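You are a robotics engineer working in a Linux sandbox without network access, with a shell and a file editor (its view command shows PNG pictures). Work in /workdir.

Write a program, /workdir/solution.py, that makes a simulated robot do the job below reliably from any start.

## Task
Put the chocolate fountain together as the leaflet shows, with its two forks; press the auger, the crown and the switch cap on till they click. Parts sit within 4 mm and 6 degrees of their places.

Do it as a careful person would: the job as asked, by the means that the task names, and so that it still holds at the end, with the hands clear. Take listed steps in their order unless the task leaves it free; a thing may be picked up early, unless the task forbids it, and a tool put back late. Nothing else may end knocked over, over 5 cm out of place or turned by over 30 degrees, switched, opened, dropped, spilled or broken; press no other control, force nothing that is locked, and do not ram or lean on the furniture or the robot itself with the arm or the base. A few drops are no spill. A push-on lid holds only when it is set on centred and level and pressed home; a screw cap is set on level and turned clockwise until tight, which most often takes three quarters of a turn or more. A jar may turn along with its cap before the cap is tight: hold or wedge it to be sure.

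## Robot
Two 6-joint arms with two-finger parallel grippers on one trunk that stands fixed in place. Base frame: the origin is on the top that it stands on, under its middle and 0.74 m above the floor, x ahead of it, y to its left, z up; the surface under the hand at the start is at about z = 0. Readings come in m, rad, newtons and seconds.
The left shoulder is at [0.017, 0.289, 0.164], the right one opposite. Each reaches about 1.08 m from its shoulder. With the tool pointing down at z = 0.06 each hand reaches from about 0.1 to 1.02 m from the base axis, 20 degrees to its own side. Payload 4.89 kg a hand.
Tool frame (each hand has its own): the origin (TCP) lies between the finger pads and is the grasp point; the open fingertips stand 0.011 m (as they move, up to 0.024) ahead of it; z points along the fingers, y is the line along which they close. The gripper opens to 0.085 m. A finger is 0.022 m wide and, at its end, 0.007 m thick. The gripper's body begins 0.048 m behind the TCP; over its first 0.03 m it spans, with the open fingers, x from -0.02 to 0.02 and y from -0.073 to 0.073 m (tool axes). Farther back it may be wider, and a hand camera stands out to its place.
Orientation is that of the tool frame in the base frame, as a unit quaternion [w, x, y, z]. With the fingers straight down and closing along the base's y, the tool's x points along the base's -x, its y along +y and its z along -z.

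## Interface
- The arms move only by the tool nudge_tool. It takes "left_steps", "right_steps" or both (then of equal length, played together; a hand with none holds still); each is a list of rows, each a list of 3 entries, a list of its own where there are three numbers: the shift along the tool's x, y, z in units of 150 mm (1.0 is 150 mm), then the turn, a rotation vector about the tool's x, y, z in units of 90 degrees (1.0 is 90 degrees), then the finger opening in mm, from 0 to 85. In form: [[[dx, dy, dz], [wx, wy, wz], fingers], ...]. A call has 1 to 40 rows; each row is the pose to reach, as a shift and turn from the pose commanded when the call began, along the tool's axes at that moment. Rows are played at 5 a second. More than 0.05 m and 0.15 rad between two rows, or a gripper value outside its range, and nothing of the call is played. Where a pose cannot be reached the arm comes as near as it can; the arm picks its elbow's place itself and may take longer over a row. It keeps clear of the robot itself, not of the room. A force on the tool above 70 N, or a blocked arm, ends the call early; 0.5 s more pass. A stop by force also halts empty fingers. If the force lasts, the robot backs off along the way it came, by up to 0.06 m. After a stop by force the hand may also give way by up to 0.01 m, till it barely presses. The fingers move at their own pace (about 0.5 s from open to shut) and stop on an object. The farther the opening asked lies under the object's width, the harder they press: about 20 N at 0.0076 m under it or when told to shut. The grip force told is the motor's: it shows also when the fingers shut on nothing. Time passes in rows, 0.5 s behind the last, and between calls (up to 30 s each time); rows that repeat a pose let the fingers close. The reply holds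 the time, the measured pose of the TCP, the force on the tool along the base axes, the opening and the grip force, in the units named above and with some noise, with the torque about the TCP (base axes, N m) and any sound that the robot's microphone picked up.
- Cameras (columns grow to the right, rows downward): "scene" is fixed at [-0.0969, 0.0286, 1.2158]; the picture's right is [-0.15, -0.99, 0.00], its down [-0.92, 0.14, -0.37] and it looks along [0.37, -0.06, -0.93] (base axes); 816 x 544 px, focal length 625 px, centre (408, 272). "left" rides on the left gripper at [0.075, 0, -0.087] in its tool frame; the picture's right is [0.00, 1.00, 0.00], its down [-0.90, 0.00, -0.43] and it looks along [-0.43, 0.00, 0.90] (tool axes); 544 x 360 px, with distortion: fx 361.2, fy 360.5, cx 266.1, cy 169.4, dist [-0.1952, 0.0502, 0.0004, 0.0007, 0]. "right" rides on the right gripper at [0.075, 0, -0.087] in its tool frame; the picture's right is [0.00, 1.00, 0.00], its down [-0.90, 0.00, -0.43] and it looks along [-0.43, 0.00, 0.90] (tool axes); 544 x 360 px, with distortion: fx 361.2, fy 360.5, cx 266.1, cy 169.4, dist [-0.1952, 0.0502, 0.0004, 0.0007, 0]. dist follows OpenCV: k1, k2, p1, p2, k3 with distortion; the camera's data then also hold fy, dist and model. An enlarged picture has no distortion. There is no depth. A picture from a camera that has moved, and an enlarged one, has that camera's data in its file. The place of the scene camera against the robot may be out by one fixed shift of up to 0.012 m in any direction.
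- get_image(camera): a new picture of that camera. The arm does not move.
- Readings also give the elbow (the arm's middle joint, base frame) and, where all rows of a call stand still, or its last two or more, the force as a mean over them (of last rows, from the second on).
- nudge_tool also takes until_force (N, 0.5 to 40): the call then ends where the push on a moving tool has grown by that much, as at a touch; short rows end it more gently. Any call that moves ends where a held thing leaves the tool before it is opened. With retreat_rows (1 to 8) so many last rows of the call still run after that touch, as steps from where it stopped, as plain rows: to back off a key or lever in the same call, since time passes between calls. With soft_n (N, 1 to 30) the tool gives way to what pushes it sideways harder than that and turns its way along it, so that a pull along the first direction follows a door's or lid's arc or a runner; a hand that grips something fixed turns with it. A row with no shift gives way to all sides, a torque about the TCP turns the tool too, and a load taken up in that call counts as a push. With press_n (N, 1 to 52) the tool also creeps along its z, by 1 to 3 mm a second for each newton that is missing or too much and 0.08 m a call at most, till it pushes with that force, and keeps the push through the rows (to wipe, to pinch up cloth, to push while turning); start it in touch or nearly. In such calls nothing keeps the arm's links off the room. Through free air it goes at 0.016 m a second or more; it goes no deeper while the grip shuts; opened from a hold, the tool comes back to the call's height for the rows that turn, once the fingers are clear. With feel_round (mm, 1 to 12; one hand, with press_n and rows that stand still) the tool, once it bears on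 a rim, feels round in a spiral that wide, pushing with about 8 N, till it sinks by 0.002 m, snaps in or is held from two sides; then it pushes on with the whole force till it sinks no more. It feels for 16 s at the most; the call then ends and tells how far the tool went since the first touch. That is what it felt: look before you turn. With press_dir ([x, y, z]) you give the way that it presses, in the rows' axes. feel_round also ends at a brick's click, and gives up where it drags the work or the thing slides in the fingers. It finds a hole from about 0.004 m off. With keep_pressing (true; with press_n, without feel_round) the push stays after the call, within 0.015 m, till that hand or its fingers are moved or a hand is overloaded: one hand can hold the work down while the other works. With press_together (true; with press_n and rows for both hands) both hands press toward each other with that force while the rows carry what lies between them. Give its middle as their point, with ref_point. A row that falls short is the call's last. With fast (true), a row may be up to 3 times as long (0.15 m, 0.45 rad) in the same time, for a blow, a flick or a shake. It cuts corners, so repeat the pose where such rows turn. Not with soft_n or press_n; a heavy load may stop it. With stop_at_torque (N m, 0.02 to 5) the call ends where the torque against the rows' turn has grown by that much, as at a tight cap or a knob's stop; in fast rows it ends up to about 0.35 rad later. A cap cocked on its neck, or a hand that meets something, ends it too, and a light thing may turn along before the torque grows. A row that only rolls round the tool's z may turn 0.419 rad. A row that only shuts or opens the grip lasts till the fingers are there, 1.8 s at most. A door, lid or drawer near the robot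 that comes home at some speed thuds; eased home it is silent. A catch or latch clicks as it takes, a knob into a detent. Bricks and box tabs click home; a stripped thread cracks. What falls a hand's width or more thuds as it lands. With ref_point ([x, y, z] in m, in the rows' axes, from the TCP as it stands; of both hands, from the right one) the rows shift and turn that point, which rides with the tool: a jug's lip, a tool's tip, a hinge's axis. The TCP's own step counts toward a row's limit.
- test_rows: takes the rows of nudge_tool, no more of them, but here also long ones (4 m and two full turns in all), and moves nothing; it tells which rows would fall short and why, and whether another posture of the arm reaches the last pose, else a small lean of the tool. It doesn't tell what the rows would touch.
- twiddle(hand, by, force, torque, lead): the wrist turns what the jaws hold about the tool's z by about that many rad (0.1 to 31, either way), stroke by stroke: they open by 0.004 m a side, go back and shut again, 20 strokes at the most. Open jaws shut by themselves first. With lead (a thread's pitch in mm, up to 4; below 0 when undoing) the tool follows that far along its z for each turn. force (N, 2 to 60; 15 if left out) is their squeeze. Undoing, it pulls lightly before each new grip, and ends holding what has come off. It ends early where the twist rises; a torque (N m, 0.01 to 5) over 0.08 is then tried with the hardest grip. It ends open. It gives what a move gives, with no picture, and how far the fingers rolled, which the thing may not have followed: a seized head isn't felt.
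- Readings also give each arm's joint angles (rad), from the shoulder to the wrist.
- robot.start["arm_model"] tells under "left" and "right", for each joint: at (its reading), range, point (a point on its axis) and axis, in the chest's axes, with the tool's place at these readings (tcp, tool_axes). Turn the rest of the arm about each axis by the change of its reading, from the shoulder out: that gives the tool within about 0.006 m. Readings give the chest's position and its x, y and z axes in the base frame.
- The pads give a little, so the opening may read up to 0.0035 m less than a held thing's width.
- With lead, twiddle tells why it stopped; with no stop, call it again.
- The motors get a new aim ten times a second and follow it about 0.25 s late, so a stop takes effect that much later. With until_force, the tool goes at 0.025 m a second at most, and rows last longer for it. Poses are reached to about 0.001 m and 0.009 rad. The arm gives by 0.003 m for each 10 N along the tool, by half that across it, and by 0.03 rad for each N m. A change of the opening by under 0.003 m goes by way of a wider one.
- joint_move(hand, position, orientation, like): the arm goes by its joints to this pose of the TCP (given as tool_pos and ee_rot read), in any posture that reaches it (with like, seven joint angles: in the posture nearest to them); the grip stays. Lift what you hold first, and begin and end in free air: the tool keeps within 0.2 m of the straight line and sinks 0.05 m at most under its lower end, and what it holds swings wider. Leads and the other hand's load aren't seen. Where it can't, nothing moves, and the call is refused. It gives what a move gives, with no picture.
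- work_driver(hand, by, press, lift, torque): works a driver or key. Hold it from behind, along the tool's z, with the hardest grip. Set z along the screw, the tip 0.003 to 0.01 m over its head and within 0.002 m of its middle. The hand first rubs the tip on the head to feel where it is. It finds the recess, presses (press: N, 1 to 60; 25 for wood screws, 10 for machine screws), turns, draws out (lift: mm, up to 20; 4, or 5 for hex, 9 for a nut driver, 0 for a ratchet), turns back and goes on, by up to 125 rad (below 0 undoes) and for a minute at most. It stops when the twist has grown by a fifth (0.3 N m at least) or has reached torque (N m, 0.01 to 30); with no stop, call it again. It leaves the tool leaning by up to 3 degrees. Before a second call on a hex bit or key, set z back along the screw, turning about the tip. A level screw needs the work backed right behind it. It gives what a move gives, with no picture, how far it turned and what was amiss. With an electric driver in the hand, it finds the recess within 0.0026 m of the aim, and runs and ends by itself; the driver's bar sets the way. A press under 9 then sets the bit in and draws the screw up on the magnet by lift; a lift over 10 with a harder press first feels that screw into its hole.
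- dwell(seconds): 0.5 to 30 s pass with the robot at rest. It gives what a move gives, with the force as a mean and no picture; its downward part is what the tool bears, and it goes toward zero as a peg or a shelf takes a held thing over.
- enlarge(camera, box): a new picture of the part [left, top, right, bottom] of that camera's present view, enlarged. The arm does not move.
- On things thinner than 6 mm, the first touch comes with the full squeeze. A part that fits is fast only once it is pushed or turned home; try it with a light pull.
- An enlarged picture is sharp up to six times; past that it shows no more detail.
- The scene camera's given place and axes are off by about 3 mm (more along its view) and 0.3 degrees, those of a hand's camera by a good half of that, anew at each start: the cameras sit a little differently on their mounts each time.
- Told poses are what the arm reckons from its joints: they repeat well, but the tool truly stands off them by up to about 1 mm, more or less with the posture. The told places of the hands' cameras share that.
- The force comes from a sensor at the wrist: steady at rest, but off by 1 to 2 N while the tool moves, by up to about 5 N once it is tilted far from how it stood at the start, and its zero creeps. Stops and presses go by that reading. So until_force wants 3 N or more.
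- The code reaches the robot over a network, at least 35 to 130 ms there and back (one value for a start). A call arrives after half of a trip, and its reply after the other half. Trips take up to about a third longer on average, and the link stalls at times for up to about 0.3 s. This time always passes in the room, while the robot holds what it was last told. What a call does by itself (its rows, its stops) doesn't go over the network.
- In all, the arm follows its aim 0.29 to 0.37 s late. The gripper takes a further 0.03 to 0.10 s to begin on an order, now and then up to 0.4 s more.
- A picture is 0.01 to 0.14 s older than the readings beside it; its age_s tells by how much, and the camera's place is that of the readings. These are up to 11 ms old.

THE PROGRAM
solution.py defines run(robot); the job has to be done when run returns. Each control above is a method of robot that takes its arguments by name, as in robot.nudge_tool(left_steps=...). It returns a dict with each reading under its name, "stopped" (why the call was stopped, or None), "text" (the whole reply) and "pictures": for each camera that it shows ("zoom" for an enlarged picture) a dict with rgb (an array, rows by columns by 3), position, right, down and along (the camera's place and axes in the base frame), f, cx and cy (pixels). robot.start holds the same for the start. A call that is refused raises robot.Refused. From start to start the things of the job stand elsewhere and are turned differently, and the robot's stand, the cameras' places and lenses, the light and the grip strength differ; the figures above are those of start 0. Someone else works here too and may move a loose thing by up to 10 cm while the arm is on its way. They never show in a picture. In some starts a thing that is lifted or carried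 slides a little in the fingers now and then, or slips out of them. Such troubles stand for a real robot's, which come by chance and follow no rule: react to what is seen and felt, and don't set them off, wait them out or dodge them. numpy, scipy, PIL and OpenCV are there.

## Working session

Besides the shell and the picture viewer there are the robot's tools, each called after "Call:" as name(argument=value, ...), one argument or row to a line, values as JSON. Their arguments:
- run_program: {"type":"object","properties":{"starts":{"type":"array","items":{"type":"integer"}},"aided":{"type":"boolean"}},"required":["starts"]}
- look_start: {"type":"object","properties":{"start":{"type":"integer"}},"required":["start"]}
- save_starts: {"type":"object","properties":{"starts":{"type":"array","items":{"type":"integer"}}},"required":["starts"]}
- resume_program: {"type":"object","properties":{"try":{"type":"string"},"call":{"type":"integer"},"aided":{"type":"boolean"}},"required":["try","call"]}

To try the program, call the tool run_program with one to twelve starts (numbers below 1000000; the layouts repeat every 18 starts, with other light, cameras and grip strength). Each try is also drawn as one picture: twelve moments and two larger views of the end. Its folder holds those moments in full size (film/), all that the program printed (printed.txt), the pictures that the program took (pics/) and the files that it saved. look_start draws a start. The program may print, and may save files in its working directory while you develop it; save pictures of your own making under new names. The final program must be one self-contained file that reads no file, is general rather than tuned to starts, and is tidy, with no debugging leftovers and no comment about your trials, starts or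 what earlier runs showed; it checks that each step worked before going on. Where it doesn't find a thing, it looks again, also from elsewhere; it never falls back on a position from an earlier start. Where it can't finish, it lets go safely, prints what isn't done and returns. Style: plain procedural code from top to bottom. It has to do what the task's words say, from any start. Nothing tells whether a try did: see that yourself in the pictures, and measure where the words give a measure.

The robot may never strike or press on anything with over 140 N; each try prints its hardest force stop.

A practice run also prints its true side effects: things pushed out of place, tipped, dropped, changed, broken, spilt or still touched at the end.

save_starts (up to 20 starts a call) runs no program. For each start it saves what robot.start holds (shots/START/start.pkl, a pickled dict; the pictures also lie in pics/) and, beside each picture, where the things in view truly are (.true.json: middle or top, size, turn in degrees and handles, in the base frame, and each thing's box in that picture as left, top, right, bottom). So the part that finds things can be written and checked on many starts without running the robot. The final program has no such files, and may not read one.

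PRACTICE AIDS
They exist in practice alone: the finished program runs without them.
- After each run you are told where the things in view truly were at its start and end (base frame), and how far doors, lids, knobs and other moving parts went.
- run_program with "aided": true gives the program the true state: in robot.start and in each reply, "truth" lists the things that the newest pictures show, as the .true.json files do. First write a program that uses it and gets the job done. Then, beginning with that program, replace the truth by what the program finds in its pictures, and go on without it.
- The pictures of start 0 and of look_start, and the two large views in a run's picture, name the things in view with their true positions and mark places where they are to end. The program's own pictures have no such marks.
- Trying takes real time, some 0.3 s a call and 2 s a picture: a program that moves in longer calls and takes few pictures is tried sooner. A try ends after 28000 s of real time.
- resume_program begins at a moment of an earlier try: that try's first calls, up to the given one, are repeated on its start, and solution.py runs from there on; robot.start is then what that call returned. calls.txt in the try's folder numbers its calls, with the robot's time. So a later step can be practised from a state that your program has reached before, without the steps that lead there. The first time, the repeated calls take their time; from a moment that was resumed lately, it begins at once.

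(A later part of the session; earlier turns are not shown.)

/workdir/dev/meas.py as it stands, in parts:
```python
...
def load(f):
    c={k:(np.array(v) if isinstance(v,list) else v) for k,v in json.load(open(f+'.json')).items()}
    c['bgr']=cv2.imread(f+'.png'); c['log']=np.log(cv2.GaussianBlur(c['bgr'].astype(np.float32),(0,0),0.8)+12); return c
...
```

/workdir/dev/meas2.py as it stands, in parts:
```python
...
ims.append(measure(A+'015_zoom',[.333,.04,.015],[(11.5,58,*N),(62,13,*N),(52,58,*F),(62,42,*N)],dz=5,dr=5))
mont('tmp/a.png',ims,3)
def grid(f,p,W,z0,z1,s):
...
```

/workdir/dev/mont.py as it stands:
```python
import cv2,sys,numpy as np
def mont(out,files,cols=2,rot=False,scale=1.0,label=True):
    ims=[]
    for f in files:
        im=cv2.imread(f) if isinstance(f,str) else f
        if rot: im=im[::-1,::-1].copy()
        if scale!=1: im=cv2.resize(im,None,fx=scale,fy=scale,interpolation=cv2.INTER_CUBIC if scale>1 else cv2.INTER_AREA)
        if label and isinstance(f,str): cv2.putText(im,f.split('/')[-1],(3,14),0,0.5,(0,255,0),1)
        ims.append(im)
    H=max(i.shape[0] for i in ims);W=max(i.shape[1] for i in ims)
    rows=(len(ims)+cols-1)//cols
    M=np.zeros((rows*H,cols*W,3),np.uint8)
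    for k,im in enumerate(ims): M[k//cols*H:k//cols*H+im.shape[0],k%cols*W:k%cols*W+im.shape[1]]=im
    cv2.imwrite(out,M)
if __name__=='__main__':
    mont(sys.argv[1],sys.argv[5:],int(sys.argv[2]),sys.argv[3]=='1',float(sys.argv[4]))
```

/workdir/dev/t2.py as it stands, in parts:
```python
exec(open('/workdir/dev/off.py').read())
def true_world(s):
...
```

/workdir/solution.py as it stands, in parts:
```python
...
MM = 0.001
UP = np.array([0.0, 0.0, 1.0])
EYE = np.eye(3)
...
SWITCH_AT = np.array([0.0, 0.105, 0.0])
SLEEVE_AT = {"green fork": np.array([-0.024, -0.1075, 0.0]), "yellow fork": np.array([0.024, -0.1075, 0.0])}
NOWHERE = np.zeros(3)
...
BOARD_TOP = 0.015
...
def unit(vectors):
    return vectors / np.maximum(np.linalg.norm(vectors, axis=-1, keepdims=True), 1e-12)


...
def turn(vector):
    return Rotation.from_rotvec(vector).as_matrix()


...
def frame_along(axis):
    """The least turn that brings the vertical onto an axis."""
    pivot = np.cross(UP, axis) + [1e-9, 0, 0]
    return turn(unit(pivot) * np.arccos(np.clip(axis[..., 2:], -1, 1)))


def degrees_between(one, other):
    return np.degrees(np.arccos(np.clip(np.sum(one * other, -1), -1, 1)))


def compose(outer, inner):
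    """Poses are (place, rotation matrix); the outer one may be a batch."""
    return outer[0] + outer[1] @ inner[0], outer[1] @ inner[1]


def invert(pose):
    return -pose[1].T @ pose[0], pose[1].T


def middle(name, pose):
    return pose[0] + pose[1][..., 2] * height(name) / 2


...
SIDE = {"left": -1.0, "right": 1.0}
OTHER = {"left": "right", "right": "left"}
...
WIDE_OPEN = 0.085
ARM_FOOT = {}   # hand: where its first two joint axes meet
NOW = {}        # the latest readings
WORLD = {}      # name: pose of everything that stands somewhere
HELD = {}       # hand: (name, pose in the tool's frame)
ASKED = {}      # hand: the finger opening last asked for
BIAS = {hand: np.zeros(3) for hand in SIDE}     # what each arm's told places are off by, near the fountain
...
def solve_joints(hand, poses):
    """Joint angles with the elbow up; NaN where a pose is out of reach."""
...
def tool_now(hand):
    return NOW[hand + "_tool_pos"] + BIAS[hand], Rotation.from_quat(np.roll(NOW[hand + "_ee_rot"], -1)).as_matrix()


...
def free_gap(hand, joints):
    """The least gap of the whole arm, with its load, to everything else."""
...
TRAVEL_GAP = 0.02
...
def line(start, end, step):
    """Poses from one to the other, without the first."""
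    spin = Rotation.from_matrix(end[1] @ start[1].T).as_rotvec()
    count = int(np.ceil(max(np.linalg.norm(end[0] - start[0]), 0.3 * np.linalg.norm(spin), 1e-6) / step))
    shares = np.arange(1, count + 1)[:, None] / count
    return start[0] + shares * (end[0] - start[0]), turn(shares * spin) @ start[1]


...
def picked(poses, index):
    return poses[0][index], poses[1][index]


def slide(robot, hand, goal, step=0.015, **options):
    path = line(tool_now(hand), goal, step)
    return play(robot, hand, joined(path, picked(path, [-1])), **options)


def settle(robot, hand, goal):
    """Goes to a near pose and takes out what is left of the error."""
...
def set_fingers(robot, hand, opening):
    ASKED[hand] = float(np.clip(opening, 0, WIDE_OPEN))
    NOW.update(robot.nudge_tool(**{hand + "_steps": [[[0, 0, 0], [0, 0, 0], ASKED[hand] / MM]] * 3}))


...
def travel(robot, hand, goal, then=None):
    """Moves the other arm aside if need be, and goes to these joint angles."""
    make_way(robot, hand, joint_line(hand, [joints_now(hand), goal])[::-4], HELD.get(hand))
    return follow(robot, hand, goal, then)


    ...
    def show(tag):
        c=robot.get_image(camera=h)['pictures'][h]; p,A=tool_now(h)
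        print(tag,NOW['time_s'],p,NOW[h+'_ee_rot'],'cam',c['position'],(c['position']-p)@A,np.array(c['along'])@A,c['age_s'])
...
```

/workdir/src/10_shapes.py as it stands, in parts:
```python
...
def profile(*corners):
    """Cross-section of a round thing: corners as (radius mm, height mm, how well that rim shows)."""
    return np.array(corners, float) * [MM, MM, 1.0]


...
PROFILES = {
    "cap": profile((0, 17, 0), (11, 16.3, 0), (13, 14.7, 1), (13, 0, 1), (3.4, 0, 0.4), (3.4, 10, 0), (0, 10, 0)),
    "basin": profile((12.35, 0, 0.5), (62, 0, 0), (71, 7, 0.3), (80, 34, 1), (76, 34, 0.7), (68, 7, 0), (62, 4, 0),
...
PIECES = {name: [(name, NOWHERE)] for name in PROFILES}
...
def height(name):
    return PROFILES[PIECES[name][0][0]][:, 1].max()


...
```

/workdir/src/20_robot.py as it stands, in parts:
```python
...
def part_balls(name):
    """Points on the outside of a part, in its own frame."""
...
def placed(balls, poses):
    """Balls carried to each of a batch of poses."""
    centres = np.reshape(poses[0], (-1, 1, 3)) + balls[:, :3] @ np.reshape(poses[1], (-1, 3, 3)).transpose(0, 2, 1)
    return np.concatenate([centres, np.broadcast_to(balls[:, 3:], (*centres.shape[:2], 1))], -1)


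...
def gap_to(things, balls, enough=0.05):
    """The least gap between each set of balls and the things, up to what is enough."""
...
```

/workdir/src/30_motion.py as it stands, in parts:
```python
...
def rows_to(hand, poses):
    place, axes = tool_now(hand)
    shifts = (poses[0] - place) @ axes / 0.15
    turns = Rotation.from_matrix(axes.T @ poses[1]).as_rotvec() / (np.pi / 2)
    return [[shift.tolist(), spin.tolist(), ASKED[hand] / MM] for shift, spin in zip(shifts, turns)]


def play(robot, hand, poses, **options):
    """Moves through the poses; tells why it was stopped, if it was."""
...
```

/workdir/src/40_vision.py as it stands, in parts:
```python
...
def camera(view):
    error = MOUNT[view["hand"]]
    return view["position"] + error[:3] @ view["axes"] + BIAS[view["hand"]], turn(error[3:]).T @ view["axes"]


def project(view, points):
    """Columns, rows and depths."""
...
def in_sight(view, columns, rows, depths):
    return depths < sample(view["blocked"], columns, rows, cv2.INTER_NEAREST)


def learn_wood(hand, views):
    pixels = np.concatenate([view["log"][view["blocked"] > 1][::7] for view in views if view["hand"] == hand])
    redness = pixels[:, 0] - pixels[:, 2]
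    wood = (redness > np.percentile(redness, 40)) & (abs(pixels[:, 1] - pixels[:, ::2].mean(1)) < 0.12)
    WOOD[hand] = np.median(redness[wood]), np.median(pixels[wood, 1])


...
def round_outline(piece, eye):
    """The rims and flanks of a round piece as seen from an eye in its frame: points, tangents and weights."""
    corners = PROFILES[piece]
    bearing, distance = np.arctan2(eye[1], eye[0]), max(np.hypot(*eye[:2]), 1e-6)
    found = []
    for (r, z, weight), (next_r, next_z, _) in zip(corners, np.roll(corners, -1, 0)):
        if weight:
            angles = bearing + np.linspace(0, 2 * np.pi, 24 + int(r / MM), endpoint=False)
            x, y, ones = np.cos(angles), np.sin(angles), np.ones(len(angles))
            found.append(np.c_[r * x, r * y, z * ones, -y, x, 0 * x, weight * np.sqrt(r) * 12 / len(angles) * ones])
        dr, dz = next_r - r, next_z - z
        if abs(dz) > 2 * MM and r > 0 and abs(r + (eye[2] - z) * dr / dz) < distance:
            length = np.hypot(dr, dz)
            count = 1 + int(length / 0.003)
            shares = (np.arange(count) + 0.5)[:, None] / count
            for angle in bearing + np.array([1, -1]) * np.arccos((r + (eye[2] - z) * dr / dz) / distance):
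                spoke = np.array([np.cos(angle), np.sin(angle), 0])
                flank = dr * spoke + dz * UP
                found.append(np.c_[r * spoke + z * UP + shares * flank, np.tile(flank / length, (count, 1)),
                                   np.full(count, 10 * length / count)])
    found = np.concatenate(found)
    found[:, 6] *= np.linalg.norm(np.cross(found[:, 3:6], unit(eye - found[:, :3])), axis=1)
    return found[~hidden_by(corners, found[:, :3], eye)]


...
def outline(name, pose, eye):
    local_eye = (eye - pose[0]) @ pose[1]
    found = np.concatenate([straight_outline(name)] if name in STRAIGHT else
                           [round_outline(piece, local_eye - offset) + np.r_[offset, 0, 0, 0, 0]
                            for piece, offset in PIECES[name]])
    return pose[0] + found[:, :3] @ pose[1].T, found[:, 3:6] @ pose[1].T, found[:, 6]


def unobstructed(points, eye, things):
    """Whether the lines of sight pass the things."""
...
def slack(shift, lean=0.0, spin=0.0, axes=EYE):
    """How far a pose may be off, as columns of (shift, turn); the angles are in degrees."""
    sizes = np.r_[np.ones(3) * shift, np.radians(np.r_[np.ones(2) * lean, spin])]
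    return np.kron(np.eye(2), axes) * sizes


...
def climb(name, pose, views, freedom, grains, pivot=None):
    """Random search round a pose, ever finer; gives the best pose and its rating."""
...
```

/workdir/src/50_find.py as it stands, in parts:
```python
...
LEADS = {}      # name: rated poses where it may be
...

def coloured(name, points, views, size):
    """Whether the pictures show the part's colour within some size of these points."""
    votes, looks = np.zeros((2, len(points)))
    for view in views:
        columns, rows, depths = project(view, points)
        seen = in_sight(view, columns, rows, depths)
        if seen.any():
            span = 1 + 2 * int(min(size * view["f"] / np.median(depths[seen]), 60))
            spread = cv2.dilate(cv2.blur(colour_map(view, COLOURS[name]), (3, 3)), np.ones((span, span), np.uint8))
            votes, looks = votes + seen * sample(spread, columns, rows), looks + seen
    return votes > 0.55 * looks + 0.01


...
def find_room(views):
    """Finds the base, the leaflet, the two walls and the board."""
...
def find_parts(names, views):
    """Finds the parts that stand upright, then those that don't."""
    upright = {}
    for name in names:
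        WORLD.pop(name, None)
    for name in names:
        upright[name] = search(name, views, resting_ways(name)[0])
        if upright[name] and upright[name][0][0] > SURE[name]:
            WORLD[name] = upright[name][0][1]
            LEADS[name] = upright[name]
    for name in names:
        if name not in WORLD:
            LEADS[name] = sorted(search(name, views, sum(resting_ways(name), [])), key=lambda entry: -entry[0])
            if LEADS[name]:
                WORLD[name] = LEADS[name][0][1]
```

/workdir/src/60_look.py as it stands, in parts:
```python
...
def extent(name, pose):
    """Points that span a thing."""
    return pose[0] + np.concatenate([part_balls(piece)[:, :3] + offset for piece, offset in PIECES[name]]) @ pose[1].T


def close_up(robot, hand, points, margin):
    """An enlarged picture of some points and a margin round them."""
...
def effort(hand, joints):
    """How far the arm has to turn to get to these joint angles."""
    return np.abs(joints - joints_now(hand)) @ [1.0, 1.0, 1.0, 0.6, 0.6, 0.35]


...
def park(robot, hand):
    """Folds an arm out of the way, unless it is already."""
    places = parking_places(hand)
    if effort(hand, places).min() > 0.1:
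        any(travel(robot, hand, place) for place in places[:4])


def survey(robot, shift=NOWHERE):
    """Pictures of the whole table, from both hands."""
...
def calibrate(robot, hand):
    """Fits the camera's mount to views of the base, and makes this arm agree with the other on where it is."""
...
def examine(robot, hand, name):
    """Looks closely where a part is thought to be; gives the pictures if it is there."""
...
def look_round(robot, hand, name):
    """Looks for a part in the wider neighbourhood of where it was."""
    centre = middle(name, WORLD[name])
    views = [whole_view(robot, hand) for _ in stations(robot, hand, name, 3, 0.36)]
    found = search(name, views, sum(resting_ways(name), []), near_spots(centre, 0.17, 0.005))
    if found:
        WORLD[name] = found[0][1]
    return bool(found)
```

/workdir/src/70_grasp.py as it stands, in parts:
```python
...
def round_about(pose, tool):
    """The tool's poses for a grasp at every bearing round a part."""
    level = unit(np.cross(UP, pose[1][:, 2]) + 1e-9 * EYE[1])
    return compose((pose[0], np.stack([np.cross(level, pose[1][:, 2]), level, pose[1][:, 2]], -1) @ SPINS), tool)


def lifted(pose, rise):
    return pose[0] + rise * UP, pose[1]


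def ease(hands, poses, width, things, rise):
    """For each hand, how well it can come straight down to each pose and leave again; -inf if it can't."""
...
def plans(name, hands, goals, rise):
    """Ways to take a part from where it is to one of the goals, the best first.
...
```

```bash
cd /workdir && cat > src/80_work.py <<'E'
# ---------------------------------------------------------------------------
# Taking and placing
# ---------------------------------------------------------------------------

# The leaflet's steps: what each part goes onto, where on the base, its foot's height over the board once it is
# seated, and the height of what it has to pass over.
STEPS = {"cap": ("switch", SWITCH_AT, 0.014, 0.024),
         "basin": ("motor", NOWHERE, 0.058, 0.081),
         "auger": ("motor", NOWHERE, 0.070, 0.092),
         "tower": ("basin", NOWHERE, 0.062, 0.195),
         "large tier": ("tower", NOWHERE, 0.091, 0.195),
         "middle tier": ("tower", NOWHERE, 0.120, 0.195),
         "small tier": ("tower", NOWHERE, 0.149, 0.195),
         "crown": ("tower", NOWHERE, 0.184, 0.195),
         "green fork": ("sleeve", SLEEVE_AT["green fork"], 0.013, 0.063),
         "yellow fork": ("sleeve", SLEEVE_AT["yellow fork"], 0.013, 0.063)}
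CLICKING = ("cap", "auger", "crown")
HOVER = 0.014


def seat_of(name):
    onto, at, foot, _ = STEPS[name]
    place = WORLD[onto][0] if onto in WORLD else compose(WORLD["base"], (at, EYE))[0]
    return place * [1, 1, 0] + (BOARD_TOP + foot) * UP, EYE


def hover_rise(name):
    return STEPS[name][3] + HOVER - STEPS[name][2]


def held_pose(hand):
    return compose(tool_now(hand), HELD[hand][1])


def tool_for(hand, goal):
    """The tool's pose that brings the held part to a goal by the least turn."""
    axes = held_pose(hand)[1]
    spin = goal[1] @ frame_along(axes[:, 2] @ goal[1]).T @ goal[1].T
    return compose((goal[0], spin @ axes), invert(HELD[hand][1]))


def downward(hand):
    return (-UP @ tool_now(hand)[1]).tolist()


def holding(hand):
    return NOW[hand + "_opening"] > ASKED[hand] + 0.002 and NOW[hand + "_grasp_force"] > 4


def rise_clear(robot, hand):
    """Goes straight up till the hand and its load are clear of things."""
    here = tool_now(hand)
    rises = np.arange(0.03, 0.2, 0.01)
    joints = solve_joints(hand, (here[0] + rises[:, None] * UP, np.broadcast_to(here[1], (len(rises), 3, 3))))
    solved = np.isfinite(joints).all(1)
    if solved.any():
        gaps = np.minimum(free_gap(hand, joints[solved]), TRAVEL_GAP)
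        slide(robot, hand, lifted(here, rises[solved][np.argmax(gaps - 0.01 * rises[solved])]), 0.008)


def take(robot, name, plan, views):
    """Comes down on a part and grips it, provided that it still is where it was seen."""
    _, hand, width, tool, _ = plan
    in_part = compose(invert(WORLD[name]), tool)
    over = lifted(tool, max(extent(name, WORLD[name])[:, 2].max() + 0.045 - tool[0][2], 0.05))
    joints = solve_joints(hand, over)[0]
    if not np.isfinite(joints).all() or not travel(robot, hand, joints, then=line(over, tool, 0.02)):
        return False
    last_look = close_up(robot, hand, extent(name, WORLD[name]), 0.012)
    pose, _ = fit(name, WORLD[name], views + [last_look], slack(1 * MM, 2, 0, WORLD[name][1]))
    if fit(name, pose, [last_look], slack(0.5 * MM))[1] < 0.25:
        return False
    WORLD[name], tool = pose, compose(pose, in_part)
    ASKED[hand] = width + SPARE
    slide(robot, hand, lifted(tool, over[0][2] - tool[0][2]))
    if slide(robot, hand, tool, 0.005, until_force=6):
        rise_clear(robot, hand)
        return False
    set_fingers(robot, hand, width - 0.012)
    if not holding(hand) or abs(NOW[hand + "_opening"] - width + 0.001) > 0.004:
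        set_fingers(robot, hand, width + SPARE)
        rise_clear(robot, hand)
        return False
    place, axes = compose(invert(tool_now(hand)), WORLD.pop(name))
    grip_axis = unit(axes[:, 2] * [1, 0, 1])
    HELD[hand] = name, (place * [1, 0, 1], frame_along(grip_axis))
    rise_clear(robot, hand)
    return True


def check_grip(hand, view):
    """Measures how the part sits in the fingers."""
    name, tool = HELD[hand][0], tool_now(hand)
    pose = held_pose(hand)
    pivot = pose[0] + pose[1][:, 2] * ((tool[0] + 0.014 * tool[1][:, 2] - pose[0]) @ pose[1][:, 2])
    near = slack([1.5 * MM, 0.3 * MM, 1.5 * MM], [0.3, 2], 0, tool[1])
    wide = slack([3 * MM, 0.3 * MM, 4 * MM], [0.3, 7], 0, tool[1])
    fits = [fit(name, start, [view], near, pivot) for start in
            (pose, climb(name, pose, [view], wide, [2 * MM, 1 * MM, 0.5 * MM], pivot)[0])]
    pose, quality = fits[1] if fits[1][1] > fits[0][1] + 0.03 else fits[0]
    if quality > 0.25:
        HELD[hand] = name, compose(invert(tool), pose)
    return quality > 0.25


def carry(robot, hand, goal, rise):
    """Brings the held part upright over a goal."""
    name, grip = HELD[hand]
    puts = round_about(goal, invert(grip))
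    merits = ease([hand], puts, NOW[hand + "_opening"] + 0.001, WORLD, rise)[hand]
    joints = solve_joints(hand, lifted(puts, rise))
    merits -= 0.3 * np.nan_to_num(effort(hand, joints))
    for best in np.argsort(-merits)[:5]:
        put = picked(puts, best)
        if np.isfinite(merits[best]) and holding(hand) and travel(robot, hand, joints[best],
                                                                  then=line(lifted(put, rise), put, 0.02)):
            return True
    return False


def line_up(robot, hand):
    """Measures the held part and what it goes onto in one picture; gives the seat."""
    name = HELD[hand][0]
    onto, at, _, _ = STEPS[name]
    seat = seat_of(name)
    target = WORLD.get(onto) or compose(WORLD["base"], (at, EYE))
    view = close_up(robot, hand, np.r_[extent(name, held_pose(hand)), extent(name, seat)], 0.006)
    check_grip(hand, view)
    found, quality = fit(onto, target, [view], slack([0.8 * MM, 0.8 * MM, 0.3 * MM]))
    return seat[0] + (found[0] - target[0]) * [1, 1, 0] * (quality > 0.3), EYE


def insert(robot, hand, seat):
    """Lowers the held part onto its seat, feeling for the way where it catches."""
    name = HELD[hand][0]
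    goal = tool_for(hand, seat)
    settle(robot, hand, lifted(goal, tool_now(hand)[0][2] - goal[0][2] - 0.005))
    slide(robot, hand, lifted(goal, -0.003), 0.002, until_force=4)
    for _ in range(3):
        left = held_pose(hand)[0][2] - seat[0][2]
        if "click" in NOW["text"] or (left < 0.002 and name not in CLICKING) or not holding(hand):
            break
        NOW.update(robot.nudge_tool(**{hand + "_steps": [[[0, 0, 0], [0, 0, 0], ASKED[hand] / MM]] * 8},
                                    press_n=25 if name in CLICKING else 10, feel_round=3, press_dir=downward(hand)))
    return held_pose(hand)[0][2] - seat[0][2] < 0.003


def let_go(robot, hand):
    name = HELD[hand][0]
    WORLD[name] = held_pose(hand)
    del HELD[hand]
    set_fingers(robot, hand, NOW[hand + "_opening"] + 0.002 + SPARE)
    rise_clear(robot, hand)


def seated(robot, hand, name):
    """Whether a picture shows the part on its seat."""
    seat = seat_of(name)
    view = close_up(robot, hand, extent(name, seat), 0.01)
    pose, quality = fit(name, seat, [view], slack([0.8 * MM, 0.8 * MM, 0.8 * MM], 1))
    WORLD[name] = pose[0] * [1, 1, 0] + seat[0][2] * UP, EYE
    return quality > 0.3


def put_on(robot, name):
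    for _ in range(3):
        options = plans(name, list(SIDE), [seat_of(name)], hover_rise(name))
        if not options:
            return False
        hand = options[0][1]
        park(robot, OTHER[hand])
        if hand not in CALIBRATED:
            calibrate(robot, hand)
        ASKED[hand] = WIDE_OPEN
        views = examine(robot, hand, name)
        if not views:
            look_round(robot, hand, name)
            continue
        if "fork" in name:
            WORLD[name.replace("fork", "holder")] = WORLD[name][0], EYE
        options = plans(name, [hand], [seat_of(name)], hover_rise(name))
        if not options or not take(robot, name, options[0], views):
            continue
        check_grip(hand, close_up(robot, hand, extent(name, held_pose(hand)), 0.008))
        if not carry(robot, hand, seat_of(name), hover_rise(name)):
            return False
        done = insert(robot, hand, line_up(robot, hand))
        let_go(robot, hand)
        return seated(robot, hand, name) and done
    return False


def run(robot):
    NOW.update(robot.start)
    for hand in SIDE:
        ARM_FOOT[hand] = np.array(robot.start["arm_model"][hand]["point"][0]) + robot.start["chest position"] * UP
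        LENS[hand] = {key: robot.start["pictures"][hand][key] for key in ("f", "fy", "cx", "cy", "dist")}
        ASKED[hand] = WIDE_OPEN
    WORLD.update({"table": (NOWHERE, EYE), "mast": (NOWHERE, EYE), "back wall": (0.69 * EYE[0], EYE),
                  "side wall": (0.54 * EYE[1], EYE)})
    views = survey(robot)
    for hand in SIDE:
        learn_wood(hand, views)
    find_room(views)
    find_parts(list(SURE), views)
    for name in STEPS:
        if not put_on(robot, name):
            print("not done:", name)
            break
    for hand in SIDE:
        park(robot, hand)
E
cat > dev/hook.py <<'E'


# ===== development tracing (not part of the final program) =====
import time as _time, pickle as _pickle, re as _re, traceback as _tb
np.set_printoptions(precision=1, suppress=True, linewidth=220)
_N = [0]; _D = [0]; _CALLS = [0]
def _log(*a): print('%4d %5.0f' % (_CALLS[0], NOW.get('time_s', 0)) + '  ' * _D[0], *a, flush=True)
def _p(pose): return '%s t%.1f' % ((np.array(pose[0]) * 1000).round(1), degrees_between(pose[1][:, 2], UP))
def _slim(v): return {k: v[k] for k in v if k not in ('cache', 'log', 'blocked')} | {'blocked': v['blocked'].astype(np.float16)}
def _state():
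    return dict(WORLD=dict(WORLD), HELD=dict(HELD), NOW={k: v for k, v in NOW.items() if k != 'pictures'}, ASKED=dict(ASKED), BIAS={k: v.copy() for k, v in BIAS.items()},
                MOUNT={k: v.copy() for k, v in MOUNT.items()}, WOOD=dict(WOOD), ARM_FOOT=dict(ARM_FOOT), LENS=dict(LENS))
_VIEWS = []
def _dump(tag, **data):
    _N[0] += 1
    with open('d%03d_%s.pkl' % (_N[0], tag.replace(' ', '_')), 'wb') as f: _pickle.dump(dict(state=data.pop('state', None) or _state(), **data), f)
    return _N[0]
def _wrap(fname, show, dump=False):
    inner = globals()[fname]
    def outer(*a, **k):
        n0 = len(_VIEWS); t = _time.process_time(); before = _state() if dump else None
        _D[0] += 1
        try: r = inner(*a, **k)
        finally: _D[0] -= 1
        try:
            text = show(r, *a, **k)
            if text is not None:
                tag = ''
                if dump:
                    names = [x for x in a if isinstance(x, str)]
                    tag = '#%d' % _dump(fname + '_' + '_'.join(names), before=before, views=[_slim(v) for v in (_VIEWS[n0:] or [x for x in a if isinstance(x, dict) and 'rgb' in x])], args=names)
                dt = _time.process_time() - t
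                _log(fname, tag, text, '(%.0fs)' % dt if dt > 3 else '')
        except Exception: _tb.print_exc()
        return r
    globals()[fname] = outer
_view_from = view_from
def view_from(hand, picture):
    v = _view_from(hand, picture); _VIEWS.append(_slim(v)); return v
_Q = []
_fit = fit
def fit(name, pose, *a, **k):
    r = _fit(name, pose, *a, **k); _Q.append('%s q%.2f d%s' % (name, r[1], ((r[0][0] - pose[0]) * 1000).round(1))); return r
def _qs(n):
    return ' | '.join(_Q[-n:])
def _grip(hand):
    p, A = HELD[hand][1]; return 'grip %s ty%.1f tx%.1f' % ((p * 1000).round(1), np.degrees(np.arctan2(A[0, 2], -A[2, 2])), np.degrees(np.arcsin(A[1, 2])))
_R = []
_refine = refine
def refine(*a):
    r = _refine(*a); _R.append('r%.2f q%.2f t%.0f' % (r[1], r[2], degrees_between(r[0][1][:, 2], UP))); return r
def _rs():
    s = ', '.join(_R); _R.clear(); return s
_wrap('survey', lambda r, *a, **k: '', True)
_wrap('find_parts', lambda r, names, *a: '; '.join('%s %s %.2f' % (n, (middle(n, WORLD[n]) * 1000).round(), LEADS[n][0][0]) for n in names if n in WORLD))
_wrap('calibrate', lambda r, robot, hand: '%s mount %s bias %s base %s %s' % (hand, MOUNT[hand] * 1000, BIAS[hand] * 1000, _p(WORLD['base']), _qs(1)), True)
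_wrap('examine', lambda r, robot, hand, name: '%s %s %s mid %s: %s' % (hand, name, bool(r), _p((middle(name, WORLD[name]), WORLD[name][1])), _rs()), True)
_wrap('look_round', lambda r, robot, hand, name: '%s %s %s' % (name, r, _p(WORLD[name])), True)
_wrap('plans', lambda r, name, hands, *a: '%s %s' % (name, 'none' if not r else '%s %.1f' % (r[0][1], r[0][0])) if not r or len(hands) == 1 else None)
_wrap('take', lambda r, robot, name, plan, *a: '%s %s open %.1f/%.1f F%.0f %s %s' % (name, r, NOW[plan[1] + '_opening'] * 1000, plan[2] * 1000, NOW[plan[1] + '_grasp_force'], _qs(2), _grip(plan[1]) if plan[1] in HELD else ''), True)
_wrap('check_grip', lambda r, hand, view: '%s %s %s' % (r, _grip(hand), _qs(2)), True)
_wrap('carry', lambda r, *a: None if r else 'FAILED', True)
_wrap('travel', lambda r, robot, hand, *a, **k: None if r else 'FAILED %s %s' % (hand, NOW['stopped']))
_wrap('line_up', lambda r, robot, hand: 'seat %s part %s %s' % (_p(r), _p(held_pose(hand)), _qs(1)), True)
_wrap('insert', lambda r, robot, hand, seat: '%s off %s' % (r, ((held_pose(hand)[0] - seat[0]) * 1000).round(1) if hand in HELD else None))
_wrap('seated', lambda r, robot, hand, name: '%s %s %s' % (name, r, _qs(1)), True)
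_wrap('put_on', lambda r, robot, name: '===== %s %s' % (name, r))
_KEYS = _re.compile(r'^(time_s|left|right|chest)')
class _Robot:
    def __init__(self, robot): self._r = robot; self.start = robot.start; self.Refused = robot.Refused
    def __getattr__(self, name):
        def call(**k):
            try: r = getattr(self._r, name)(**k)
            except self._r.Refused as e:
                _log('REFUSED', name, e); raise
            _CALLS[0] += 1
            if name == 'test_rows' and 'fall short' in r['text']: _log('test_rows', r['text'][:200].replace('\n', ' '))
            if name in ('nudge_tool', 'dwell'):
                extra = ' / '.join(l for l in r['text'].split('\n') if l.strip() and not _KEYS.match(l))
                opts = {a: b for a, b in k.items() if 'steps' not in a and a != 'press_dir'}
                if extra or r['stopped'] or 'press_n' in k:
                    h = 'left' if 'left_steps' in k else 'right'
                    _log('>', opts, (r[h + '_tool_pos'] * 1000).round(1), 'F', np.array(r[h + '_force']), 'o%.1f' % (r[h + '_opening'] * 1000), extra[:330])
            return r
        return call
_run = run
def run(robot):
    _run(_Robot(robot))
    _log('cpu %.0f s' % _time.process_time())
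E
cat > dev/mk.sh <<'E'
#!/bin/bash
cd /workdir; cat src/*.py dev/hook.py "$@" > solution.py; python3 -m py_compile solution.py && rm -rf __pycache__
E
chmod +x dev/mk.sh; dev/mk.sh; python3 - <<'E'
import pickle
d=pickle.load(open('/workdir/shots/1/start.pkl','rb')); print(type(d['chest position']),type(d['left_tool_pos']),type(d['left_ee_rot']),type(d['left_joint angles']),d['arm_model']['left']['point'][0])
E
```

```text
<class 'list'> <class 'list'> <class 'list'> <class 'list'> [0.06, 0.42, 0.0]
```

Call:
run_program(
  starts=[1,3],
)

```text
start 1: the program crashed; ended at 108 s after 77 calls; force stops 0; side effects: cf knob is still touched; picture: runs/008_start1/film.png
truly, at the start (base frame, m): fountain basin middle [0.239, 0.285, 0.032], turned 175.0 degrees; fountain tower middle [0.458, 0.287, 0.08], turned -80.0 degrees; large tier middle [0.263, -0.255, 0.031], turned 33.0 degrees; middle tier middle [0.47, 0.174, 0.031], turned 90.0 degrees; small tier middle [0.557, -0.249, 0.016], turned 43.0 degrees; dipping fork middle [0.379, -0.23, 0.075], turned -90.0 degrees; dipping fork middle [0.429, -0.29, 0.075], turned -90.0 degrees; auger middle [0.468, -0.205, 0.078], turned -90.0 degrees; fountain crown middle [0.491, 0.015, 0.027], turned -14.0 degrees; switch cap middle [0.369, -0.129, 0.024], turned -141.0 degrees; fountain leaflet middle [0.641, 0.035, 0.133], turned -88.0 degrees; fountain base middle [0.333, 0.04, 0.056], turned -90.0 degrees; walnut board middle [0.353, 0.04, 0.033], turned -90.0 degrees
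truly, at the end (base frame, m): fountain basin middle [0.239, 0.285, 0.032], turned 175.0 degrees; fountain tower middle [0.458, 0.287, 0.08], turned -80.0 degrees; large tier middle [0.263, -0.255, 0.031], turned 33.0 degrees; middle tier middle [0.47, 0.174, 0.031], turned 90.0 degrees; small tier middle [0.557, -0.249, 0.016], turned 43.0 degrees; dipping fork middle [0.379, -0.23, 0.075], turned -90.0 degrees; dipping fork middle [0.429, -0.29, 0.075], turned -90.0 degrees; auger middle [0.468, -0.205, 0.078], turned -90.0 degrees; fountain crown middle [0.491, 0.015, 0.027], turned -14.0 degrees; switch cap middle [0.333, 0.146, 0.041], turned -120.0 degrees; fountain base middle [0.333, 0.04, 0.056], turned -90.0 degrees; walnut board middle [0.353, 0.04, 0.033], turned -90.0 degrees; fountain leaflet middle [0.641, 0.035, 0.133], turned -88.0 degrees
35, 36, 37 (row 29: joint 6 at its end (1 is at the shoulder); short by 0.002 m and 2.74 rad; another posture of the arm reaches the last pose)
  56    77     travel  FAILED left None 
  56    77   take #4 cap False open 85.2/26.0 F0 cap q0.56 d[-0.1 -0.1 -0.3] | cap q0.45 d[-0.2  0.   0.1]  
  62    85   examine #5 left cap True mid [ 369.6 -129.6   22.4] t3.7: r0.48 q0.54 t3, r0.47 q0.56 t4, r0.46 q0.56 t177, r0.38 q0.47 t150 
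  62    85   plans  cap left 0.9 
  69    97   take #6 cap True open 25.7/26.0 F41 cap q0.60 d[ 0.3 -0.1 -0. ] | cap q0.69 d[ 0.1  0.2 -0. ] grip [-0.1  0.  29.2] ty0.0 tx-0.0 
  70    97   check_grip #7 True grip [-0.2 -0.1 30.5] ty-6.2 tx0.2 cap q0.67 d[ 0.7 -0.6 -1.4] | cap q0.81 d[-0.3  0.1  0.3] 
  73   102     check_grip #8 True grip [-0.4 -0.6 30.7] ty-6.3 tx0.3 cap q0.77 d[ 0.1 -0.6 -0.2] | cap q0.79 d[-1.5  0.1  1.7] 
  73   102   line_up #9 seat [334.3 145.1  29. ] t0.0 part [332.8 144.4  53.1] t0.1 switch q0.71 d[1.4 0.8 0.2] 
Traceback (most recent call last):
  File "solution.py", line 1625, in run
    _run(_Robot(robot))
    ~~~~^^^^^^^^^^^^^^^
  File "solution.py", line 1533, in run
    if not put_on(robot, name):
           ~~~~~~^^^^^^^^^^^^^
  File "solution.py", line 1560, in outer
    try: r = inner(*a, **k)
             ~~~~~^^^^^^^^^
  File "solution.py", line 1513, in put_on
    done = insert(robot, hand, line_up(robot, hand))
  File "solution.py", line 1560, in outer
    try: r = inner(*a, **k)
             ~~~~~^^^^^^^^^
  File "solution.py", line 1464, in insert
    slide(robot, hand, lifted(goal, -0.003), 0.002, until_force=4)
    ~~~~~^^^^^^^^^^^^^^^^^^^^^^^^^^^^^^^^^^^^^^^^^^^^^^^^^^^^^^^^^
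  File "solution.py", line 404, in slide
    return play(robot, hand, joined(path, picked(path, [-1])), **options)
  File "solution.py", line 378, in play
    NOW.update(robot.nudge_tool(**{hand + "_steps": rows}, **options))
               ~~~~~~~~~~~~~~~~^^^^^^^^^^^^^^^^^^^^^^^^^^^^^^^^^^^^^^
  File "solution.py", line 1620, in call
    _log('>', opts, (r[h + '_tool_pos'] * 1000).round(1), 'F', np.array(r[h + '_force']), 'o%.1f' % (r[h + '_opening'] * 1000), extra[:330])
                    ^^^^^^^^^^^^^^^^^^^^^^^^^^^^^^^^^
AttributeError: 'list' object has no attribute 'round'. Did you mean: 'count'?

start 3: the program ran to its end; ended at 29 s after 30 calls; force stops 0; side effects: none; picture: runs/008_start3/film.png
truly, at the start (base frame, m): fountain basin middle [0.342, 0.388, 0.032], turned -93.0 degrees; fountain tower middle [0.479, 0.378, 0.08], turned 17.0 degrees; large tier middle [0.259, -0.252, 0.031], turned 98.0 degrees; middle tier middle [0.451, 0.21, 0.031], turned -90.0 degrees; small tier middle [0.514, -0.332, 0.025], turned 174.0 degrees; dipping fork middle [0.379, -0.23, 0.075], turned -90.0 degrees; dipping fork middle [0.429, -0.29, 0.075], turned -90.0 degrees; auger middle [0.468, -0.205, 0.078], turned -90.0 degrees; fountain crown middle [0.483, -0.059, 0.027], turned 165.0 degrees; switch cap middle [0.236, 0.235, 0.024], turned 144.0 degrees; fountain leaflet middle [0.639, 0.12, 0.133], turned -93.0 degrees; fountain base middle [0.333, 0.04, 0.056], turned -90.0 degrees; walnut board middle [0.353, 0.04, 0.033], turned -90.0 degrees
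truly, at the end (base frame, m): fountain basin middle [0.342, 0.388, 0.032], turned -93.0 degrees; fountain tower middle [0.479, 0.378, 0.08], turned 17.0 degrees; large tier middle [0.259, -0.252, 0.031], turned 98.0 degrees; middle tier middle [0.451, 0.21, 0.031], turned -90.0 degrees; small tier middle [0.514, -0.332, 0.025], turned 174.0 degrees; dipping fork middle [0.379, -0.23, 0.075], turned -90.0 degrees; dipping fork middle [0.429, -0.29, 0.075], turned -90.0 degrees; auger middle [0.468, -0.205, 0.078], turned -90.0 degrees; fountain crown middle [0.483, -0.059, 0.027], turned 165.0 degrees; switch cap middle [0.236, 0.235, 0.024], turned 144.0 degrees
  30    29 survey #1  
  30    29 find_parts  basin [342. 389.  26.] 0.74; large tier [ 260. -254.   28.] 0.75; middle tier [452. 210.  25.] 0.79; small tier [ 517. -336.   17.] 0.64; green fork [ 381. -228.   74.] 0.40; yellow fork [ 434. -291.   78.] 0.49; auger [ 469. -207.   77.] 0.60; tower [482. 381.  75.] 0.41; crown [484. -59.  21.] 0.69; cap [234. 236.  16.] 0.50 (9s)
  30    29   plans  cap none 
  30    29 put_on  ===== cap False 
not done: cap
  30    29 cpu 13 s
```

```bash
cd /workdir && head -14 runs/008_start1/printed.txt | cut -c1-420; ls runs/008_start1 runs/008_start3; wc -l solution.py src/*
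```

```text
  30    31 survey #1  
  30    31 find_parts  basin [237. 283.  31.] 0.74; large tier [ 263. -259.   29.] 0.79; middle tier [470. 172.  27.] 0.78; small tier [ 558. -252.   16.] 0.73; green fork [ 380. -230.   75.] 0.42; yellow fork [ 432. -293.   75.] 0.46; auger [ 468. -209.   76.] 0.64; tower [457. 284.  76.] 0.41; crown [491.  12.  23.] 0.68; cap [ 369. -132.   23.] 0.57 (10s)
  47    69   calibrate #2 left mount [-0.1  0.7 -0.  -3.5  3.   2.5] bias [0. 0. 0.] base [333.3  39.3  15. ] t0.0 base q0.55 d[ 1.1  2.6 -0. ] 
  53    77   examine #3 left cap True mid [ 369.8 -129.6   21.9] t2.9: r0.50 q0.64 t3, r0.50 q0.62 t3, r0.47 q0.56 t176, r0.38 q0.45 t150 
  53    77   plans  cap left 0.8 
  54    77       test_rows left hand would fall short: row 27, 28, 29, 30, 31, 32, 33, 34 (row 27: joint 6 at its end (1 is at the shoulder); short by 0.002 m and 2.793 rad; another posture of the arm reaches the last pose)
  55    77       test_rows left hand would fall short: row 28, 29, 30, 31, 32, 33, 34, 35, 36 (row 28: joint 6 at its end (1 is at the shoulder); short by 0.002 m and 2.81 rad; another posture of the arm reaches the last pose)
  56    77       test_rows left hand would fall short: row 29, 30, 31, 32, 33, 34, 35, 36, 37 (row 29: joint 6 at its end (1 is at the shoulder); short by 0.002 m and 2.74 rad; another posture of the arm reaches the last pose)
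  56    77     travel  FAILED left None 
  56    77   take #4 cap False open 85.2/26.0 F0 cap q0.56 d[-0.1 -0.1 -0.3] | cap q0.45 d[-0.2  0.   0.1]  
  62    85   examine #5 left cap True mid [ 369.6 -129.6   22.4] t3.7: r0.48 q0.54 t3, r0.47 q0.56 t4, r0.46 q0.56 t177, r0.38 q0.47 t150 
  62    85   plans  cap left 0.9 
  69    97   take #6 cap True open 25.7/26.0 F41 cap q0.60 d[ 0.3 -0.1 -0. ] | cap q0.69 d[ 0.1  0.2 -0. ] grip [-0.1  0.  29.2] ty0.0 tx-0.0 
  70    97   check_grip #7 True grip [-0.2 -0.1 30.5] ty-6.2 tx0.2 cap q0.67 d[ 0.7 -0.6 -1.4] | cap q0.81 d[-0.3  0.1  0.3] 
runs/008_start1:
calls.txt
d001_survey_.pkl
d002_calibrate_left.pkl
d003_examine_left_cap.pkl
d004_take_cap.pkl
d005_examine_left_cap.pkl
d006_take_cap.pkl
d007_check_grip_left.pkl
d008_check_grip_left.pkl
d009_line_up_left.pkl
film
film.png
pics
printed.txt
solution.py

runs/008_start3:
calls.txt
d001_survey_.pkl
film
film.png
pics
printed.txt
solution.py
  1626 solution.py
   138 src/10_shapes.py
   220 src/20_robot.py
   167 src/30_motion.py
   379 src/40_vision.py
   161 src/50_find.py
   164 src/60_look.py
    97 src/70_grasp.py
   211 src/80_work.py
  3163 total
```

```bash
cd /workdir && cat >> dev/off.py <<'E'
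def load(path,which='state'):
    if not os.path.exists(path): path=glob.glob(path+'*')[0]
    d=pickle.load(open(path,'rb'))
    for k,v in d[which].items():
        globals()[k].clear(); globals()[k].update(v)
    for v in d['views']:
        v['blocked']=v['blocked'].astype(np.float32); v['cache']={}; v['log']=np.log(cv2.GaussianBlur(v['rgb'].astype(np.float32),(0,0),0.7)+10)
    return d
def dump(run,n,which='state'): return load(glob.glob(f'/workdir/runs/{run}/d{n:03d}_*')[0],which)
def all_things(): return {**WORLD,**{n:compose(tool_now(h),g) for h,(n,g) in HELD.items()}}
def draw(view,things,mask=False,scale=1):
    im=(255*(view['rgb'][...,::-1]/255.)**0.7).astype(np.uint8).copy()
    if mask: im[view['blocked']<1,0]=160
    if scale!=1: im=cv2.resize(im,None,fx=scale,fy=scale,interpolation=cv2.INTER_CUBIC)
    things=dict(things)
    for n,p in things.items():
        if n not in PIECES and n not in STRAIGHT or n=='mast': continue
        eye=camera(view)[0]; P=outline(n,p,eye)[0]; u,v,d=project(view,P); k=in_sight(view,u,v,d)
        if k.any() and 'dist' not in view: k[k]=unobstructed(P[k],eye,{a:b for a,b in things.items() if a!=n and a in PIECES})
        for a,b in zip(u[k],v[k]): cv2.circle(im,(int(((a+.5)*scale-.5)*16),int(((b+.5)*scale-.5)*16)),12,(0,255,0),-1,cv2.LINE_AA,4)
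    return im
E
cat > dev/show.py <<'E'
exec(open('/workdir/dev/off.py').read())
# show.py cols scale run:n[:k] ...
ims=[]
for a in sys.argv[3:]:
    run,n,*k=a.split(':'); d=dump(run,int(n))
    V=d['views'] if not k else [d['views'][int(j)] for j in k[0].split(',')]
    for v in V:
        im=draw(v,all_things(),scale=float(sys.argv[2])); cv2.putText(im,a,(3,14),0,0.5,(0,255,255),1); ims.append(im)
mont('tmp/a.png',ims,int(sys.argv[1]))
E
python3 dev/show.py 3 1 008_start1:2 008_start1:5 008_start1:7 008_start1:9; python3 -c "
import pickle
d=pickle.load(open('/workdir/shots/1/start.pkl','rb'))
for h in ('left','right'): print(d['arm_model'][h]['range'],d['arm_model'][h]['at'])"
```

```text
[[-2.96706, 2.96706], [-1.65806, 1.95477], [0.0, 0.0], [0.03491, 2.86234], [-1.15192, 4.76475], [-2.96706, 2.96706], [-3.05433, 3.05433]] [0.31678, 0.17052, 0.0, 1.57219, 1.74254, 1.57027, 0.31748]
[[-2.96706, 2.96706], [-1.65806, 1.95477], [0.0, 0.0], [0.03491, 2.86234], [-1.15192, 4.76475], [-2.96706, 2.96706], [-3.05433, 3.05433]] [-0.28274, 0.18396, 0.0, 1.48475, 1.66731, 1.57097, -0.28152]
```

View /workdir/tmp/a.png

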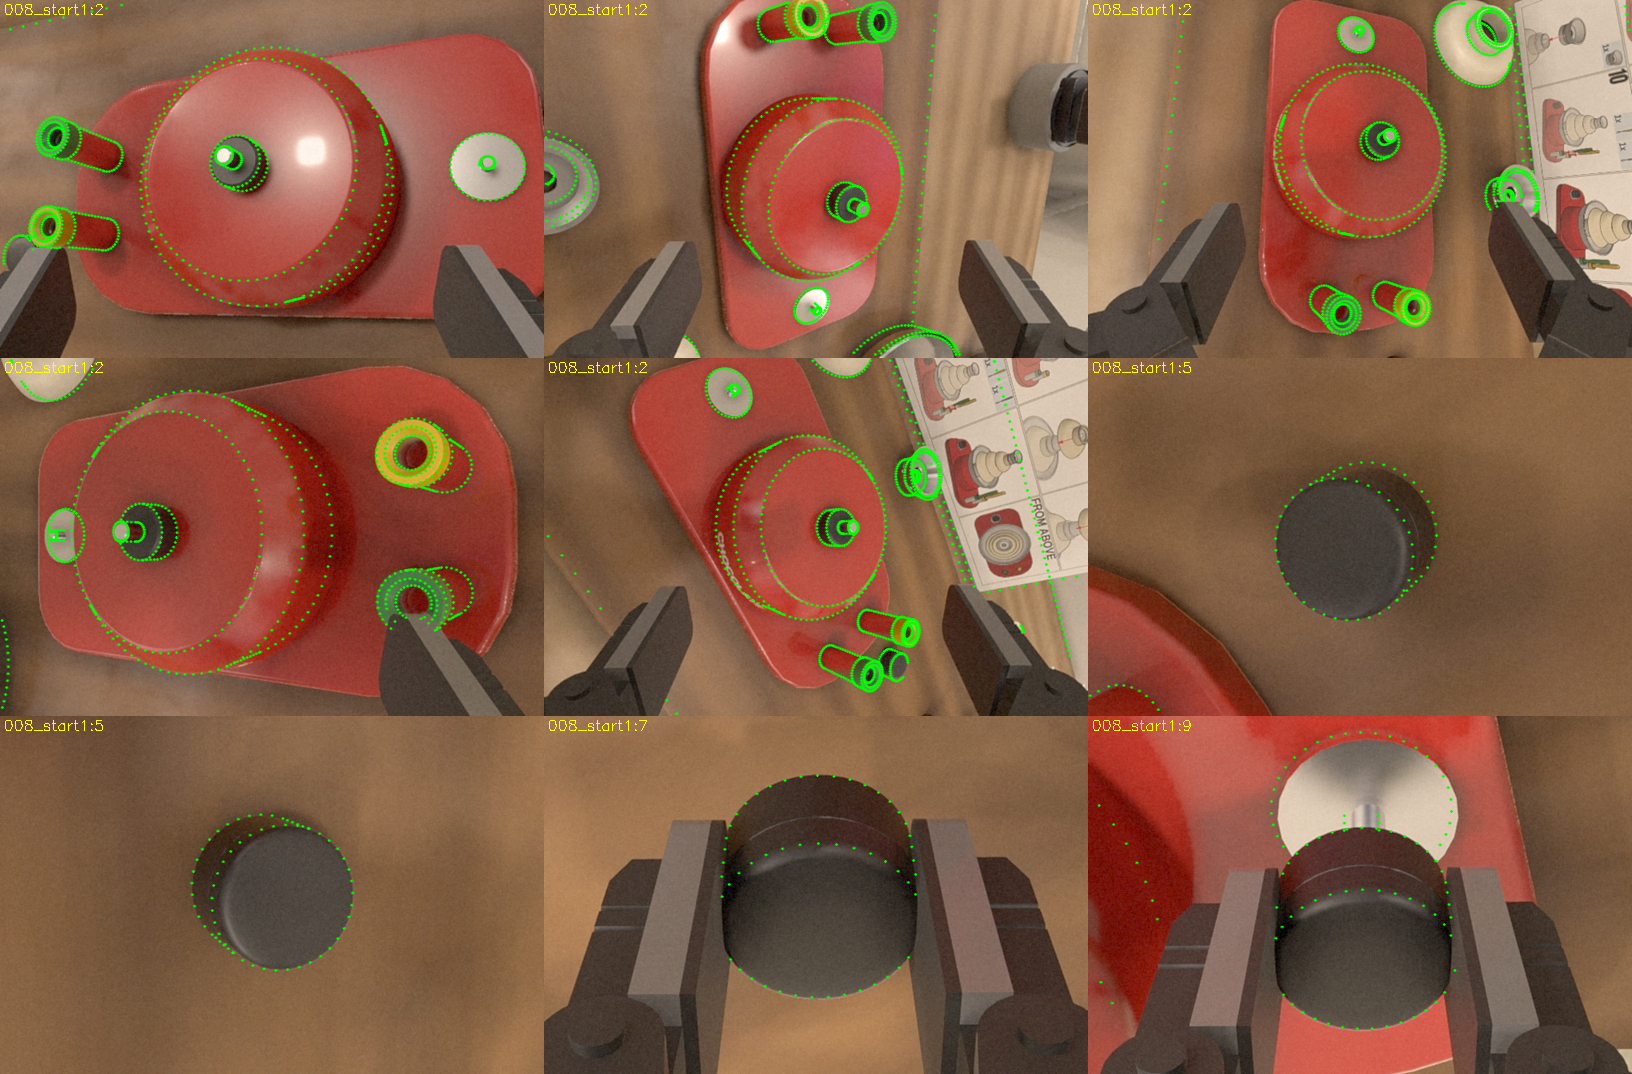

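```bash
cd /workdir && python3 - <<'E'
def sub(f,a,b):
    s=open(f).read(); assert a in s,(f,a); open(f,'w').write(s.replace(a,b))
sub('src/30_motion.py','''    turns = Rotation.from_matrix(axes.T @ poses[1]).as_rotvec() / (np.pi / 2)
''','''    turns = Rotation.from_matrix(axes.T @ poses[1]).as_rotvec() / (np.pi / 2)
    for k in range(1, len(turns)):
        if np.linalg.norm(turns[k] - turns[k - 1]) > 2:
            turns[k] -= 4 * unit(turns[k])
''')
sub('dev/hook.py',"(r[h + '_tool_pos'] * 1000).round(1)","(np.array(r[h + '_tool_pos']) * 1000).round(1)")
sub('src/10_shapes.py','''corners as (radius mm, height mm, how well that rim shows)."""''','''corners as (radius mm, height mm, how well that rim shows).

    The last is negative for a rounded rim, which shows only where it is the thing's contour."""''')
sub('src/10_shapes.py','''"cap": profile((0, 17, 0), (11, 16.3, 0), (13, 14.7, 1), (13, 0, 1), (3.4, 0, 0.4), (3.4, 10, 0), (0, 10, 0)),''',
'''"cap": profile((0, 10, 0), (3.4, 10, 0), (3.4, 0, 0.6), (13, 0, 1), (13, 14.7, -1), (12.3, 16, -1),
                   (11, 16.6, -1), (0, 17, 0)),''')
sub('src/40_vision.py','''    for (r, z, weight), (next_r, next_z, _) in zip(corners, np.roll(corners, -1, 0)):
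        if weight:
            angles = bearing + np.linspace(0, 2 * np.pi, 24 + int(r / MM), endpoint=False)
            x, y, ones = np.cos(angles), np.sin(angles), np.ones(len(angles))
            found.append(np.c_[r * x, r * y, z * ones, -y, x, 0 * x, weight * np.sqrt(r) * 12 / len(angles) * ones])
        dr, dz = next_r - r, next_z - z
''','''    sides = (np.roll(corners, -1, 0) - corners)[:, :2]
    for (r, z, weight), (dr, dz), (dr_before, dz_before) in zip(corners, sides, np.roll(sides, 1, 0)):
        if weight:
            angles = bearing + np.linspace(0, 2 * np.pi, 30 + int(r / MM), endpoint=False)
            x, y = np.cos(angles), np.sin(angles)
            out, up = x * eye[0] + y * eye[1] - r, eye[2] - z
            shows = (weight > 0) | ((out * dz - up * dr) * (out * dz_before - up * dr_before) < 0)
            found.append(np.c_[r * x, r * y, z + 0 * x, -y, x, 0 * x, abs(weight) * np.sqrt(r) * 12 / len(x) * shows][shows])
''')
sub('src/50_find.py','''def coloured(''','''def rested(name, pose):
    """The pose set upright if it nearly is, and onto the table or the board if it nearly touches."""
    if pose[1][2, 2] > np.cos(np.radians(6)) and "fork" not in name:
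        pose = middle(name, pose) - height(name) / 2 * UP, EYE
        drops = pose[0][2] - np.array([0, BOARD_TOP])
        drop = drops[np.argmin(abs(drops))]
    else:
        drop = gap_to({ground: WORLD[ground] for ground in ("table", "board")}, placed(part_balls(name), pose))[0]
    return pose[0] - UP * drop * (abs(drop) < 0.008), pose[1]


def coloured(''')
sub('src/50_find.py','''            WORLD[name] = upright[name][0][1]
''','''            WORLD[name] = rested(name, upright[name][0][1])
''')
sub('src/50_find.py','''                WORLD[name] = LEADS[name][0][1]
''','''                WORLD[name] = rested(name, LEADS[name][0][1])
''')
sub('src/60_look.py','''    WORLD[name] = pose
    return views''','''    WORLD[name] = rested(name, pose)
    return views''')
sub('src/60_look.py','''        WORLD[name] = found[0][1]
''','''        WORLD[name] = rested(name, found[0][1])
''')
sub('src/80_work.py','''    pose, _ = fit(name, WORLD[name], views + [last_look], slack(1 * MM, 2, 0, WORLD[name][1]))
''','''    pose, _ = fit(name, WORLD[name], views + [last_look], slack(1 * MM))
    pose = pose[0] * [1, 1, 0] + WORLD[name][0] * UP, pose[1]
''')
sub('src/80_work.py','''near = slack([1.5 * MM, 0.3 * MM, 1.5 * MM], [0.3, 2], 0, tool[1])''','''near = slack([1 * MM, 0.6 * MM, 1 * MM], [0.2, 0.5], 0, tool[1])''')
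sub('src/80_work.py','''fits[1][1] > fits[0][1] + 0.03''','''fits[1][1] > fits[0][1] + 0.1''')
E
dev/mk.sh
```

```text
(no output)
```

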